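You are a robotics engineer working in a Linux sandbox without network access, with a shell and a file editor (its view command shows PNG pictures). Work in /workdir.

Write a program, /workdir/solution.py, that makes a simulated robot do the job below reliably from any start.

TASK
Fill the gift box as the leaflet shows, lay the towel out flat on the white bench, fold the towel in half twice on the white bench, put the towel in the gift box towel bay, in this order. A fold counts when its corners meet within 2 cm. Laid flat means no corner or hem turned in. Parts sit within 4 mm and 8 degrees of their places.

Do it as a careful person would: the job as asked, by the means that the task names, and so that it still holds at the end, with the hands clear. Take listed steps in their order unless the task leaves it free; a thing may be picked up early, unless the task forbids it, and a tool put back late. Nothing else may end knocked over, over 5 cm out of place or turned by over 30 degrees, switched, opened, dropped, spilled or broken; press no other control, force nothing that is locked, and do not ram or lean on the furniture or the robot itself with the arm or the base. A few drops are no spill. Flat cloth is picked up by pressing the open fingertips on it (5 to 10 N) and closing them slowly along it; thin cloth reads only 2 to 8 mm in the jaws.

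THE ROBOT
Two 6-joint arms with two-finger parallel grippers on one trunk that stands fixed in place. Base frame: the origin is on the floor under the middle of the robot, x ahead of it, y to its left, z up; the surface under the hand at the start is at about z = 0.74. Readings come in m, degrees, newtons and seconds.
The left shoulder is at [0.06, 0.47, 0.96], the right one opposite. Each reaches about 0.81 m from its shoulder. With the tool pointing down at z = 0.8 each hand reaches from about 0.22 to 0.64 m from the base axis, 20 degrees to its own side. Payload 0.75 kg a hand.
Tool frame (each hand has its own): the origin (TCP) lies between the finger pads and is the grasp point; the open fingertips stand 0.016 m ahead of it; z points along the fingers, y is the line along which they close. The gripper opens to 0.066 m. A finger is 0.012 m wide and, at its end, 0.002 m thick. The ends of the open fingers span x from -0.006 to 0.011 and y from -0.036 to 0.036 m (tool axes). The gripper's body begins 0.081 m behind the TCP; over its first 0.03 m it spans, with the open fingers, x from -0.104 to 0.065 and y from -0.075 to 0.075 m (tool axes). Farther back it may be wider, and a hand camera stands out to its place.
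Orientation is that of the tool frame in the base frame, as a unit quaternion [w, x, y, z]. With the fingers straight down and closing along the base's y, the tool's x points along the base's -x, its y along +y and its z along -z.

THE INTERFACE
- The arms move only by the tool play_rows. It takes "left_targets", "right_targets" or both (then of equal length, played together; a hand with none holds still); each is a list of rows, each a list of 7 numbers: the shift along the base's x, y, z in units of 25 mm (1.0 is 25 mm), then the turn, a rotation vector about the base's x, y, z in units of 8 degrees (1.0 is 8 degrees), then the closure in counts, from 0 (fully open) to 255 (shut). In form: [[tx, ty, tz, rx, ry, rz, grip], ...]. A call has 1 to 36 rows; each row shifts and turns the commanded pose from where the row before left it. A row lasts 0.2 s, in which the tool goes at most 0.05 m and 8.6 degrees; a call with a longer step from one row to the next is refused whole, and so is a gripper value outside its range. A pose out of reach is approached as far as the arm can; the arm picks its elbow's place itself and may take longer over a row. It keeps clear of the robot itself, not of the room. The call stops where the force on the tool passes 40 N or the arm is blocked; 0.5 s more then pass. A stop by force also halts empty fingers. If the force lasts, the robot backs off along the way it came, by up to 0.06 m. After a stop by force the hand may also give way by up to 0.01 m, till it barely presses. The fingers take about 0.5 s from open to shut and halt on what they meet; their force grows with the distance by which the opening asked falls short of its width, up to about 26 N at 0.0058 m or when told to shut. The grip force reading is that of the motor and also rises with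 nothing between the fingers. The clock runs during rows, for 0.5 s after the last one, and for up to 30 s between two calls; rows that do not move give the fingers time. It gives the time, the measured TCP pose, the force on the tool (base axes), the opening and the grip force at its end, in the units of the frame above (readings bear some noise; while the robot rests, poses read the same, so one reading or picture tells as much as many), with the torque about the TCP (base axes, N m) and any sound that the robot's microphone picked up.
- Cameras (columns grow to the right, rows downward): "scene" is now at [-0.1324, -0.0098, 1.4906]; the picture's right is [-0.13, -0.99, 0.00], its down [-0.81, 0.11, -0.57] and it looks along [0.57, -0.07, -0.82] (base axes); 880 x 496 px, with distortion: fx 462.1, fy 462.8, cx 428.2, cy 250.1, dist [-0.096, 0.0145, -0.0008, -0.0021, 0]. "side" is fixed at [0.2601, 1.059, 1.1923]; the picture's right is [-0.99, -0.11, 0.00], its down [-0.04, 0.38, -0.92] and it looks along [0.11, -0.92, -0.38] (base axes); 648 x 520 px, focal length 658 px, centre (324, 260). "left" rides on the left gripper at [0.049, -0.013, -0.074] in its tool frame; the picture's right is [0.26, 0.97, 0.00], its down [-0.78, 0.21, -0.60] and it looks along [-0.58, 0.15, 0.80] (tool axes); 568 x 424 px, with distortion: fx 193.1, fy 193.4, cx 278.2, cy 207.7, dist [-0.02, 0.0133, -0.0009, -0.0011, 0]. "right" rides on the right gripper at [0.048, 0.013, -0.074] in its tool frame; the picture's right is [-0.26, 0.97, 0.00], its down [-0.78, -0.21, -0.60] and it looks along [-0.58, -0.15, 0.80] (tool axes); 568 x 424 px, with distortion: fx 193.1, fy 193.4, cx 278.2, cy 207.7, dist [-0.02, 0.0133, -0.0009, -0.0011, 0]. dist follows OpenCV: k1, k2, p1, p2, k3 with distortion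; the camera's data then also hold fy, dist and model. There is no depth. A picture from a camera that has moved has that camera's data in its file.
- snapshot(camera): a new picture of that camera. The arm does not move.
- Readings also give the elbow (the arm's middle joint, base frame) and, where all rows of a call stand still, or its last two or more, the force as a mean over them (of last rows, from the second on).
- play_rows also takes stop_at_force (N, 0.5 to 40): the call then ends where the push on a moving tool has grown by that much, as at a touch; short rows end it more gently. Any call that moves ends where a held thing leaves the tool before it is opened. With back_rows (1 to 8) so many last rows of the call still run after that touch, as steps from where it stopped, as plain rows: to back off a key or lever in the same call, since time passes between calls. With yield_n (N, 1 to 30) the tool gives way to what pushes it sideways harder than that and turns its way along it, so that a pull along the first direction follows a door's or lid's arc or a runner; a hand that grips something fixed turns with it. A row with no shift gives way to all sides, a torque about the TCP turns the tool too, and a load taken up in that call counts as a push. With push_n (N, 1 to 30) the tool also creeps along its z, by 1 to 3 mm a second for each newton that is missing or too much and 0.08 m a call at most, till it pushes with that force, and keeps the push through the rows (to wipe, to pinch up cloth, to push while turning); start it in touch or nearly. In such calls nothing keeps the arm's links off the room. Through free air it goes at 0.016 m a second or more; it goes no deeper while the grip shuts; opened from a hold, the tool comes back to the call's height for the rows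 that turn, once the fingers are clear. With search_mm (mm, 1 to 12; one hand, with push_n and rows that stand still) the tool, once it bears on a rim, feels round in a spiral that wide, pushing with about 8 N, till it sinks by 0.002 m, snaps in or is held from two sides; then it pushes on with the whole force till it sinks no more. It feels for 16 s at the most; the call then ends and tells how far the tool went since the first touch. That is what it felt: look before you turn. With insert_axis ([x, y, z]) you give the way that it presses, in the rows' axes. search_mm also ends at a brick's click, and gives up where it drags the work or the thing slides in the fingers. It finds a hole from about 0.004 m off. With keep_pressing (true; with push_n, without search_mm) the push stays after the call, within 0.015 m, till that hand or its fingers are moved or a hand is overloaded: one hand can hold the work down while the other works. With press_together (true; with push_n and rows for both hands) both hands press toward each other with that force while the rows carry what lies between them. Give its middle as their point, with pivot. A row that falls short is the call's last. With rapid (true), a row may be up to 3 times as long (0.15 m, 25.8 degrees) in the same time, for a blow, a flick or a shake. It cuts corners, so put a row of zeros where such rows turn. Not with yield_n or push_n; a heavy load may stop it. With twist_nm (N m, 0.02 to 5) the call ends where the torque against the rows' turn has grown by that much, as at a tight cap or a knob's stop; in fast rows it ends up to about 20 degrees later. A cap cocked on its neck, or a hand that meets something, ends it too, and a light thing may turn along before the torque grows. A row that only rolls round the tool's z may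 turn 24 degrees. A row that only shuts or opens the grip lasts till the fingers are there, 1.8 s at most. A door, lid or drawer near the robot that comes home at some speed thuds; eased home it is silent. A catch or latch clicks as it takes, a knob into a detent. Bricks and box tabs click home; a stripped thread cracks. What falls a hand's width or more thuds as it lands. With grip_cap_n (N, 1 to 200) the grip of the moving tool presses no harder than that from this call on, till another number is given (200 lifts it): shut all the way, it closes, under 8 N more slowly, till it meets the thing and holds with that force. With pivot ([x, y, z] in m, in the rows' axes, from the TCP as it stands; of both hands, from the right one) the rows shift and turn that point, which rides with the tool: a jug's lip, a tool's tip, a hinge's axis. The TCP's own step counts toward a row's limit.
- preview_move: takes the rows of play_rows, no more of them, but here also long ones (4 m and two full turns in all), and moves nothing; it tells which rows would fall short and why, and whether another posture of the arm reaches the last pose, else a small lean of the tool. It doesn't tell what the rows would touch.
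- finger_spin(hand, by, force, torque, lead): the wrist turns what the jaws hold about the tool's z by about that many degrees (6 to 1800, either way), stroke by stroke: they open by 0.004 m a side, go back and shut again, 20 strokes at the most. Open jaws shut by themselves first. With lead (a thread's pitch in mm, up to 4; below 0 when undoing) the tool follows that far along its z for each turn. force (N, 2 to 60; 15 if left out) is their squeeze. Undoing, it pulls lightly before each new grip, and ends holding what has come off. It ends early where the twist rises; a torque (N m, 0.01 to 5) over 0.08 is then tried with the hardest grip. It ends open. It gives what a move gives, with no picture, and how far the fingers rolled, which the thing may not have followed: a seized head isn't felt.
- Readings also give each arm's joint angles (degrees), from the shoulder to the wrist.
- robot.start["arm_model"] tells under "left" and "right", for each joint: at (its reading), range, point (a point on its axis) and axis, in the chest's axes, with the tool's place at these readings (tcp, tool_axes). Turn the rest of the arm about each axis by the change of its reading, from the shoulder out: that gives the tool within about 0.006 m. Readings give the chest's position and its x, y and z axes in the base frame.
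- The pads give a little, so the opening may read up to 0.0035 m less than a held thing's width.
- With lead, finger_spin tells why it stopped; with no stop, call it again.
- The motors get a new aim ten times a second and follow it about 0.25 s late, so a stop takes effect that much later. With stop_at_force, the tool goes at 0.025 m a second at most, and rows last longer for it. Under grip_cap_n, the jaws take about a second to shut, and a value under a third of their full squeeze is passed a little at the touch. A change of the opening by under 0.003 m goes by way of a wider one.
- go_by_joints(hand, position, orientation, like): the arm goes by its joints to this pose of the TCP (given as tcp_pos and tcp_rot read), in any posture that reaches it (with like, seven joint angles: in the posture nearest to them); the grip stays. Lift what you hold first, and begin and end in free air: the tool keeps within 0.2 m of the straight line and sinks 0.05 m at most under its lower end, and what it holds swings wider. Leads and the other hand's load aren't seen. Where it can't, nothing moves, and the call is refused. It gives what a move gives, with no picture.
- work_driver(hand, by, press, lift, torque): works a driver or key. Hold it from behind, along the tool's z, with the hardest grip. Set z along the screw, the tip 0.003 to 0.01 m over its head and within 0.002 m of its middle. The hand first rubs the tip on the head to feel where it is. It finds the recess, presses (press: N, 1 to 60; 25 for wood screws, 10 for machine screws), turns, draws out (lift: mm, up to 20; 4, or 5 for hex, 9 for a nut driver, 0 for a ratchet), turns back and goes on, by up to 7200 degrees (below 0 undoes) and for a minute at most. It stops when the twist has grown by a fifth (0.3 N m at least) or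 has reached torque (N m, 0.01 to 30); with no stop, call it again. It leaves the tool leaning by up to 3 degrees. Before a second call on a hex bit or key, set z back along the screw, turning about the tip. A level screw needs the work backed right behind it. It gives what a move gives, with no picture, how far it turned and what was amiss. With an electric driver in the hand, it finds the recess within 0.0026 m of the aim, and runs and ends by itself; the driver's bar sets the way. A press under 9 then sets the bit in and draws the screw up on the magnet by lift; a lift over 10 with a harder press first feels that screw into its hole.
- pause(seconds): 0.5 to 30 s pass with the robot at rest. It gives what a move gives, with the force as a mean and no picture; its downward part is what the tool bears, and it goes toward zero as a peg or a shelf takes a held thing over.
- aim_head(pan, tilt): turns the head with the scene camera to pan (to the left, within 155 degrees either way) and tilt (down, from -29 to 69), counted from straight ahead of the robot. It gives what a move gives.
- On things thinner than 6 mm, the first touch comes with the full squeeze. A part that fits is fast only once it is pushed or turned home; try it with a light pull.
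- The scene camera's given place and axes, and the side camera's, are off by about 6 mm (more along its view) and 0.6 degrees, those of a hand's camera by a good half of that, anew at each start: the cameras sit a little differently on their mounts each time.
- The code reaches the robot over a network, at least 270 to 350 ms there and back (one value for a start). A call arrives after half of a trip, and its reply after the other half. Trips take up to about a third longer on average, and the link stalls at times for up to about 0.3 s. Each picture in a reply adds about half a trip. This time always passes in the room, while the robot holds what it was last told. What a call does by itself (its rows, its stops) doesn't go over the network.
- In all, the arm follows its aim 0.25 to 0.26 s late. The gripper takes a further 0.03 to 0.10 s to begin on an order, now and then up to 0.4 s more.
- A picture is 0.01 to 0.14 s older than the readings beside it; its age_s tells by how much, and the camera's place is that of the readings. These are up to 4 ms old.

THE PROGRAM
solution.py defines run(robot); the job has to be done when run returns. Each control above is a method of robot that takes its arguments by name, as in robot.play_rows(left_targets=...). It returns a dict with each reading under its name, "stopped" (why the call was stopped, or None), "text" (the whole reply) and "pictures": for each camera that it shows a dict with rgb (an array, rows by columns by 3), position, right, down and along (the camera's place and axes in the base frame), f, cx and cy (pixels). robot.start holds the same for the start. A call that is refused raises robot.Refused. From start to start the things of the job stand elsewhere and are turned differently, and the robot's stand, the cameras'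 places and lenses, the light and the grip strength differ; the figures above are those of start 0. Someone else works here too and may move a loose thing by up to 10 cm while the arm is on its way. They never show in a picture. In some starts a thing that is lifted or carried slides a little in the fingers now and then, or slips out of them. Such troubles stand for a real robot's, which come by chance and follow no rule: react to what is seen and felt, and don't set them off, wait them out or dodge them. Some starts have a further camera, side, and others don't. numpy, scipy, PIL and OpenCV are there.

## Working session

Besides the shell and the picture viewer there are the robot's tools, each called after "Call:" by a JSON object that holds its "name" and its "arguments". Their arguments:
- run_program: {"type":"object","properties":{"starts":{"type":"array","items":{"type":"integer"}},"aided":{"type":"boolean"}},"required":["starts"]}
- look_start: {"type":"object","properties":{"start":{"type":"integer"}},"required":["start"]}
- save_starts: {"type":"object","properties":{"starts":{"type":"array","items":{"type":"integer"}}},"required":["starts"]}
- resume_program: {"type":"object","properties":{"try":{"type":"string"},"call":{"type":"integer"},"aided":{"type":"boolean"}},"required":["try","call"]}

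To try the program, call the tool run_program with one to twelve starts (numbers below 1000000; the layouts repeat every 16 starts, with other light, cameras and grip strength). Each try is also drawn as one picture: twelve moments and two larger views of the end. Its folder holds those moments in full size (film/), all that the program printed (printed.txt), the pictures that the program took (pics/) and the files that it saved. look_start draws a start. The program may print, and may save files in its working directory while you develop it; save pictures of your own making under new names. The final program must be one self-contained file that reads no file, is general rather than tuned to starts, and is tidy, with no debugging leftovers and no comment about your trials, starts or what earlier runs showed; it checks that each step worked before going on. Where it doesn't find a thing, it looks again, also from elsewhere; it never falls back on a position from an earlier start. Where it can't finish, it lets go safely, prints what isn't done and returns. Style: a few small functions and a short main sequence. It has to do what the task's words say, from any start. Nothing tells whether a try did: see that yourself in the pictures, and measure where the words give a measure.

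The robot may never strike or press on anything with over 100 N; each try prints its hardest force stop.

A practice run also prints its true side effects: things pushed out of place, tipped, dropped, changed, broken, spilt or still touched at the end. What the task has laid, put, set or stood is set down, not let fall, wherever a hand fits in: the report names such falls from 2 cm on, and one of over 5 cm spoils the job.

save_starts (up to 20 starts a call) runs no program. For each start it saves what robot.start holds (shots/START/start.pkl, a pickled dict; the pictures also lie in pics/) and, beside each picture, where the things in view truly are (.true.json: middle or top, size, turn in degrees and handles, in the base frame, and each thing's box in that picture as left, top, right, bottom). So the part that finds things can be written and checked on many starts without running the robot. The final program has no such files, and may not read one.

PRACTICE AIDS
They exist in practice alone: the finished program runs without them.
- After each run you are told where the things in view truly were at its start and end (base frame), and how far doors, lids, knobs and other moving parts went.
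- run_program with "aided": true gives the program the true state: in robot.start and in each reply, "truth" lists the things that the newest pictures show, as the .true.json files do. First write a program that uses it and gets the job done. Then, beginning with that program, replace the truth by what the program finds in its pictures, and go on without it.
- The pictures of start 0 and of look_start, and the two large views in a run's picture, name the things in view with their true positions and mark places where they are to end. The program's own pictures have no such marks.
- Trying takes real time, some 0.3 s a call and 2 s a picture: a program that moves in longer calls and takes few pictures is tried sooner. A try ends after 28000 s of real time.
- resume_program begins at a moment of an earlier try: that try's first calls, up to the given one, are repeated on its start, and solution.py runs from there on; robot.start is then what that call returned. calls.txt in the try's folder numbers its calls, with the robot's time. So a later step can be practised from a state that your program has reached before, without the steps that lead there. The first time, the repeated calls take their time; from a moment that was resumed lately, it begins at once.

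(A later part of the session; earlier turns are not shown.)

Call:
{"name": "run_program", "arguments": {"starts": [70,78,48,50,51,52], "aided": false}}

```text
start 70: the program ran to its end; ended at 1306 s after 644 calls; force stops 0; side effects: none; picture: runs/073_start70/film.png
truly, at the start (base frame, m): gift box middle [0.504, -0.318, 0.758], turned 106.0 degrees; shampoo bottle middle [0.327, 0.215, 0.781], turned -94.0 degrees; body wash bottle middle [0.587, 0.164, 0.781], turned -130.0 degrees; lotion bottle middle [0.305, 0.132, 0.781], turned 115.0 degrees; bath oil bottle middle [0.594, -0.044, 0.781], turned -25.0 degrees; bath salt jar middle [0.458, -0.049, 0.766], turned 4.0 degrees; hand cream jar middle [0.386, 0.008, 0.763], turned 24.0 degrees; candle tin middle [0.443, 0.239, 0.761], turned 111.0 degrees; towel middle [0.457, 0.479, 0.772], its own corners [[0.359, 0.49, 0.747], [0.449, 0.538, 0.747], [0.586, 0.416, 0.747], [0.474, 0.535, 0.769]], 23% lying open; white bench top [0.59, 0.12, 0.74], turned -90.0 degrees; gift box towel bay top [0.522, -0.386, 0.744], turned 106.0 degrees; towel tray middle [0.479, 0.483, 0.751], turned -96.0 degrees
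truly, at the end (base frame, m): gift box middle [0.506, -0.317, 0.758], turned 105.0 degrees; shampoo bottle middle [0.382, -0.218, 0.785], turned -137.0 degrees; body wash bottle middle [0.442, -0.201, 0.785], turned 175.0 degrees; lotion bottle middle [0.502, -0.183, 0.785], turned 80.0 degrees; bath oil bottle middle [0.563, -0.166, 0.785], turned -29.0 degrees; bath salt jar middle [0.408, -0.281, 0.77], turned 20.0 degrees; hand cream jar middle [0.491, -0.258, 0.767], turned 49.0 degrees; candle tin middle [0.571, -0.236, 0.765], turned 98.0 degrees; towel middle [0.527, -0.388, 0.758], its own corners [[0.617, -0.304, 0.747], [0.596, -0.317, 0.747], [0.607, -0.309, 0.764], [0.607, -0.287, 0.75]], 28% lying open; white bench top [0.59, 0.12, 0.74], turned -90.0 degrees; gift box towel bay top [0.525, -0.385, 0.744], turned 105.0 degrees; grey lead middle [0.384, -0.705, 0.743]; towel tray middle [0.483, 0.485, 0.751], turned -96.0 degrees; grey plug middle [0.522, -0.659, 0.746], turned -90.0 degrees; grey plug middle [0.522, -0.751, 0.746], turned -90.0 degrees; green plug middle [0.525, -0.813, 0.746], turned -90.0 degrees
Next: spread towel
spread towel: the towel's lowest corner hangs out of the right arm's reach
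Next: spread towel
Next: spread towel
Next: fold lengthwise
Next: fold across
Next: stow towel

start 78: the program ran to its end; ended at 4212 s after 1947 calls; force stops 5, the hardest at 40 N; side effects: none; picture: runs/073_start78/film.png
truly, at the start (base frame, m): gift box middle [0.531, -0.286, 0.758], turned -18.0 degrees; shampoo bottle middle [0.461, 0.252, 0.781], turned 139.0 degrees; body wash bottle middle [0.512, 0.172, 0.781], turned 85.0 degrees; lotion bottle middle [0.522, 0.225, 0.781], turned -102.0 degrees; bath oil bottle middle [0.34, -0.057, 0.781], turned -89.0 degrees; bath salt jar middle [0.448, -0.004, 0.766], turned 85.0 degrees; hand cream jar middle [0.661, 0.12, 0.763], turned -97.0 degrees; candle tin middle [0.575, 0.044, 0.761], turned -2.0 degrees; towel middle [0.509, 0.432, 0.772], its own corners [[0.408, 0.442, 0.747], [0.498, 0.489, 0.747], [0.637, 0.375, 0.754], [0.53, 0.492, 0.761]], 22% lying open; white bench top [0.64, 0.07, 0.74], turned -90.0 degrees; gift box towel bay top [0.465, -0.265, 0.744], turned -18.0 degrees; towel tray middle [0.503, 0.478, 0.751], turned -96.0 degrees
truly, at the end (base frame, m): gift box middle [0.527, -0.288, 0.758], turned -17.0 degrees; shampoo bottle middle [0.679, -0.238, 0.785], turned 72.0 degrees; body wash bottle middle [0.66, -0.297, 0.785], turned 47.0 degrees; lotion bottle middle [0.643, -0.356, 0.785], turned -180.0 degrees; bath oil bottle middle [0.624, -0.416, 0.785], turned -127.0 degrees; bath salt jar middle [0.613, -0.226, 0.77], turned 56.0 degrees; hand cream jar middle [0.587, -0.307, 0.767], turned -166.0 degrees; candle tin middle [0.56, -0.386, 0.765], turned -129.0 degrees; towel middle [0.457, -0.271, 0.756], its own corners [[0.492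, -0.385, 0.762], [0.498, -0.377, 0.768], [0.495, -0.386, 0.747], [0.487, -0.394, 0.755]], 26% lying open; white bench top [0.64, 0.07, 0.74], turned -90.0 degrees; gift box towel bay top [0.461, -0.267, 0.744], turned -17.0 degrees; grey lead middle [0.434, -0.755, 0.743]; towel tray middle [0.509, 0.491, 0.751], turned -95.0 degrees; grey plug middle [0.572, -0.709, 0.746], turned -90.0 degrees
Next: spread towel
Next: spread towel
Next: spread towel
Next: spread towel
Next: spread towel
spread towel: the move was stopped (stopped in row 6 (right hand): the held thing left the tool; the commanded pose is now the measured one)
Next: spread towel
spread towel: an arm did not get where it was sent
While freeing the hands: the move was stopped (stopped in row 6 (right hand): the force on the tool passed its limit at 40 N (the readings are from after the stop); the commanded pose is now the measured one)
Next: spread towel
spread towel: an arm did not get where it was sent
While freeing the hands: the move was stopped (stopped in row 6 (right hand): the force on the tool passed its limit at 40 N (the readings are from after the stop); the commanded pose is now the measured one)
Next: spread towel
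Next: spread towel
Next: spread towel
Next: spread towel
Next: spread towel
spread towel: the move was stopped (stopped in row 22 (right hand): the force on the tool passed its limit at 40 N (the readings are from after the stop); the commanded pose is now the measured one)
While freeing the hands: the move was stopped (stopped in row 8 (right hand): the held thing left the tool; the commanded pose is now the measured one)
Next: spread towel
Next: spread towel
spread towel: the move was stopped (stopped in row 20 (right hand): the force on the tool passed its limit at 40 N (the readings are from after the stop); the commanded pose is now the measured one)
While freeing the hands: the move was stopped (stopped in row 8 (right hand): the force on the tool passed its limit at 40 N (the readings are from after the stop); the commanded pose is now the measured one)
Next: spread towel
Next: spread towel
Next: spread towel
Next: fold lengthwise
Next: fold across
Next: stow towel

start 48: the program ran to its end; ended at 788 s after 396 calls; force stops 0; side effects: none; picture: runs/073_start48/film.png
truly, at the start (base frame, m): gift box middle [0.45, -0.369, 0.758], turned -173.0 degrees; shampoo bottle middle [0.556, 0.012, 0.781], turned -158.0 degrees; body wash bottle middle [0.474, -0.049, 0.781], turned 112.0 degrees; lotion bottle middle [0.564, -0.171, 0.781], turned 162.0 degrees; bath oil bottle middle [0.348, 0.114, 0.781], turned 98.0 degrees; bath salt jar middle [0.326, -0.02, 0.766], turned -52.0 degrees; hand cream jar middle [0.459, -0.162, 0.763], turned -168.0 degrees; candle tin middle [0.445, 0.122, 0.761], turned -161.0 degrees; towel middle [0.457, 0.279, 0.773], its own corners [[0.359, 0.289, 0.747], [0.447, 0.339, 0.747], [0.6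, 0.235, 0.757], [0.488, 0.351, 0.798]], 23% lying open; white bench top [0.59, -0.08, 0.74], turned -90.0 degrees; gift box towel bay top [0.519, -0.36, 0.744], turned -173.0 degrees; towel tray middle [0.476, 0.334, 0.751], turned -75.0 degrees
truly, at the end (base frame, m): gift box middle [0.448, -0.368, 0.758], turned -173.0 degrees; shampoo bottle middle [0.331, -0.476, 0.785], turned -146.0 degrees; body wash bottle middle [0.324, -0.415, 0.785], turned 69.0 degrees; lotion bottle middle [0.316, -0.352, 0.785], turned -161.0 degrees; bath oil bottle middle [0.308, -0.292, 0.785], turned 46.0 degrees; bath salt jar middle [0.396, -0.459, 0.77], turned -118.0 degrees; hand cream jar middle [0.387, -0.376, 0.767], turned 169.0 degrees; candle tin middle [0.375, -0.29, 0.765], turned 176.0 degrees; towel middle [0.523, -0.359, 0.757], its own corners [[0.593, -0.446, 0.773], [0.594, -0.463, 0.753], [0.599, -0.457, 0.75], [0.588, -0.448, 0.747]], 27% lying open; white bench top [0.59, -0.08, 0.74], turned -90.0 degrees; gift box towel bay top [0.518, -0.36, 0.744], turned -173.0 degrees; grey lead middle [0.384, -0.905, 0.743]; grey plug middle [0.522, -0.859, 0.746], turned -90.0 degrees
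Next: spread towel
Next: fold lengthwise
Next: fold across
Next: stow towel

start 50: the program ran to its end; ended at 780 s after 395 calls; force stops 0; side effects: none; picture: runs/073_start50/film.png
truly, at the start (base frame, m): gift box middle [0.437, -0.391, 0.758], turned -99.0 degrees; shampoo bottle middle [0.46, 0.12, 0.781], turned 76.0 degrees; body wash bottle middle [0.548, 0.013, 0.781], turned -71.0 degrees; lotion bottle middle [0.399, 0.131, 0.781], turned -75.0 degrees; bath oil bottle middle [0.292, 0.023, 0.781], turned -162.0 degrees; bath salt jar middle [0.417, 0.033, 0.766], turned -16.0 degrees; hand cream jar middle [0.476, -0.163, 0.763], turned 28.0 degrees; candle tin middle [0.278, -0.073, 0.761], turned -12.0 degrees; towel middle [0.41, 0.329, 0.773], its own corners [[0.281, 0.344, 0.744], [0.419, 0.4, 0.749], [0.535, 0.285, 0.747], [0.436, 0.396, 0.749]], 22% lying open; white bench top [0.54, -0.03, 0.74], turned -90.0 degrees; gift box towel bay top [0.448, -0.321, 0.744], turned -99.0 degrees; towel tray middle [0.49, 0.368, 0.751], turned -113.0 degrees
truly, at the end (base frame, m): gift box middle [0.437, -0.391, 0.758], turned -99.0 degrees; shampoo bottle middle [0.509, -0.535, 0.785], turned 17.0 degrees; body wash bottle middle [0.448, -0.526, 0.785], turned -88.0 degrees; lotion bottle middle [0.386, -0.516, 0.785], turned -93.0 degrees; bath oil bottle middle [0.326, -0.506, 0.785], turned 119.0 degrees; bath salt jar middle [0.51, -0.467, 0.77], turned -15.0 degrees; hand cream jar middle [0.428, -0.454, 0.767], turned 59.0 degrees; candle tin middle [0.344, -0.441, 0.765], turned -20.0 degrees; towel middle [0.452, -0.319, 0.757], its own corners [[0.557, -0.271, 0.768], [0.572, -0.281, 0.757], [0.571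, -0.28, 0.751], [0.559, -0.287, 0.747]], 27% lying open; white bench top [0.54, -0.03, 0.74], turned -90.0 degrees; gift box towel bay top [0.448, -0.322, 0.744], turned -99.0 degrees; grey lead middle [0.335, -0.855, 0.743]; grey plug middle [0.473, -0.809, 0.746], turned -90.0 degrees; grey plug middle [0.473, -0.901, 0.746], turned -90.0 degrees; towel tray middle [0.494, 0.365, 0.751], turned -112.0 degrees
Next: spread towel
Next: fold lengthwise
Next: fold across
Next: stow towel

start 51: the program ran to its end; ended at 895 s after 460 calls; force stops 0; side effects: none; picture: runs/073_start51/film.png
truly, at the start (base frame, m): gift box middle [0.526, -0.361, 0.758], turned -174.0 degrees; shampoo bottle middle [0.416, 0.224, 0.781], turned -71.0 degrees; body wash bottle middle [0.585, 0.011, 0.781], turned -83.0 degrees; lotion bottle middle [0.522, -0.015, 0.781], turned -150.0 degrees; bath oil bottle middle [0.322, -0.064, 0.781], turned 6.0 degrees; bath salt jar middle [0.324, -0.164, 0.766], turned 79.0 degrees; hand cream jar middle [0.659, 0.201, 0.763], turned 84.0 degrees; candle tin middle [0.41, 0.145, 0.761], turned -14.0 degrees; towel middle [0.456, 0.381, 0.772], its own corners [[0.357, 0.392, 0.747], [0.449, 0.438, 0.747], [0.592, 0.332, 0.743], [0.472, 0.443, 0.764]], 24% lying open; white bench top [0.59, 0.02, 0.74], turned -90.0 degrees; gift box towel bay top [0.595, -0.354, 0.744], turned -174.0 degrees
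truly, at the end (base frame, m): gift box middle [0.527, -0.36, 0.758], turned -174.0 degrees; shampoo bottle middle [0.407, -0.466, 0.785], turned -165.0 degrees; body wash bottle middle [0.4, -0.406, 0.785], turned -158.0 degrees; lotion bottle middle [0.395, -0.342, 0.785], turned 176.0 degrees; bath oil bottle middle [0.387, -0.282, 0.785], turned -29.0 degrees; bath salt jar middle [0.475, -0.452, 0.77], turned 34.0 degrees; hand cream jar middle [0.466, -0.367, 0.767], turned -1.0 degrees; candle tin middle [0.455, -0.282, 0.765], turned -58.0 degrees; towel middle [0.606, -0.345, 0.756], its own corners [[0.683, -0.438, 0.753], [0.692, -0.433, 0.747], [0.678, -0.429, 0.768], [0.679, -0.444, 0.759]], 27% lying open; white bench top [0.59, 0.02, 0.74], turned -90.0 degrees; gift box towel bay top [0.596, -0.353, 0.744], turned -174.0 degrees; grey lead middle [0.385, -0.805, 0.743]; towel tray middle [0.441, 0.444, 0.751], turned -112.0 degrees; grey plug middle [0.523, -0.759, 0.746], turned -90.0 degrees; grey plug middle [0.523, -0.851, 0.746], turned -90.0 degrees
Next: spread towel
Next: fold lengthwise
Next: fold across
Next: stow towel

start 52: the program ran to its end; ended at 2038 s after 997 calls; force stops 0; side effects: none; picture: runs/073_start52/film.png
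truly, at the start (base frame, m): gift box middle [0.553, -0.259, 0.758], turned -20.0 degrees; shampoo bottle middle [0.459, 0.028, 0.781], turned 99.0 degrees; body wash bottle middle [0.449, -0.036, 0.781], turned 112.0 degrees; lotion bottle middle [0.584, 0.088, 0.781], turned 153.0 degrees; bath oil bottle middle [0.399, 0.147, 0.781], turned 121.0 degrees; bath salt jar middle [0.608, -0.005, 0.766], turned -63.0 degrees; hand cream jar middle [0.529, 0.016, 0.763], turned -85.0 degrees; candle tin middle [0.337, 0.011, 0.761], turned 165.0 degrees; towel middle [0.506, 0.329, 0.772], its own corners [[0.407, 0.342, 0.747], [0.498, 0.388, 0.747], [0.643, 0.267, 0.757], [0.53, 0.383, 0.771]], 24% lying open; white bench top [0.64, -0.03, 0.74], turned -90.0 degrees; gift box towel bay top [0.488, -0.235, 0.744], turned -20.0 degrees; towel tray middle [0.495, 0.35, 0.751], turned -102.0 degrees
truly, at the end (base frame, m): gift box middle [0.549, -0.259, 0.758], turned -20.0 degrees; shampoo bottle middle [0.704, -0.216, 0.785], turned 45.0 degrees; body wash bottle middle [0.682, -0.274, 0.785], turned 83.0 degrees; lotion bottle middle [0.66, -0.332, 0.785], turned 119.0 degrees; bath oil bottle middle [0.64, -0.39, 0.785], turned 70.0 degrees; bath salt jar middle [0.637, -0.2, 0.77], turned -66.0 degrees; hand cream jar middle [0.609, -0.28, 0.767], turned -136.0 degrees; candle tin middle [0.577, -0.361, 0.765], turned 101.0 degrees; towel middle [0.468, -0.244, 0.757], its own corners [[0.508, -0.354, 0.763], [0.501, -0.367, 0.753], [0.491, -0.366, 0.748], [0.492, -0.351, 0.747]], 27% lying open; white bench top [0.64, -0.03, 0.74], turned -90.0 degrees; gift box towel bay top [0.483, -0.235, 0.744], turned -20.0 degrees; grey lead middle [0.435, -0.855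, 0.743]
pack part: the move was stopped (stopped in row 2 (right hand): the held thing left the tool; the commanded pose is now the measured one)
While freeing the hands: the candle tin is not in the fingers
Next: spread towel
Next: fold lengthwise
Next: fold across
Next: stow towel
Next: spread towel
Next: spread towel
Next: fold lengthwise
Next: fold across
Next: stow towel
Next: spread towel
Next: fold lengthwise
Next: fold across
Next: stow towel
```

```bash
cd /workdir; python3 - <<E
import numpy as np, itertools
C={70:[[0.617,-0.304],[0.596,-0.317],[0.607,-0.309],[0.607,-0.287]],78:[[0.492,-0.385],[0.498,-0.377],[0.495,-0.386],[0.487,-0.394]],48:[[0.593,-0.446],[0.594,-0.463],[0.599,-0.457],[0.588,-0.448]],50:[[0.557,-0.271],[0.572,-0.281],[0.571,-0.28],[0.559,-0.287]],51:[[0.683,-0.438],[0.692,-0.433],[0.678,-0.429],[0.679,-0.444]],52:[[0.508,-0.354],[0.501,-0.367],[0.491,-0.366],[0.492,-0.351]]}
for k,c in C.items(): print(k, round(1000*max(np.linalg.norm(np.subtract(a,b)) for a,b in itertools.combinations(c,2)),1))
E
cmp solution.py dev/solution_073.py; grep -n "DEBUG\|open(" solution.py | head
```

```text
70 32.0
78 20.2
48 17.0
50 18.0
51 17.0
52 20.8
```

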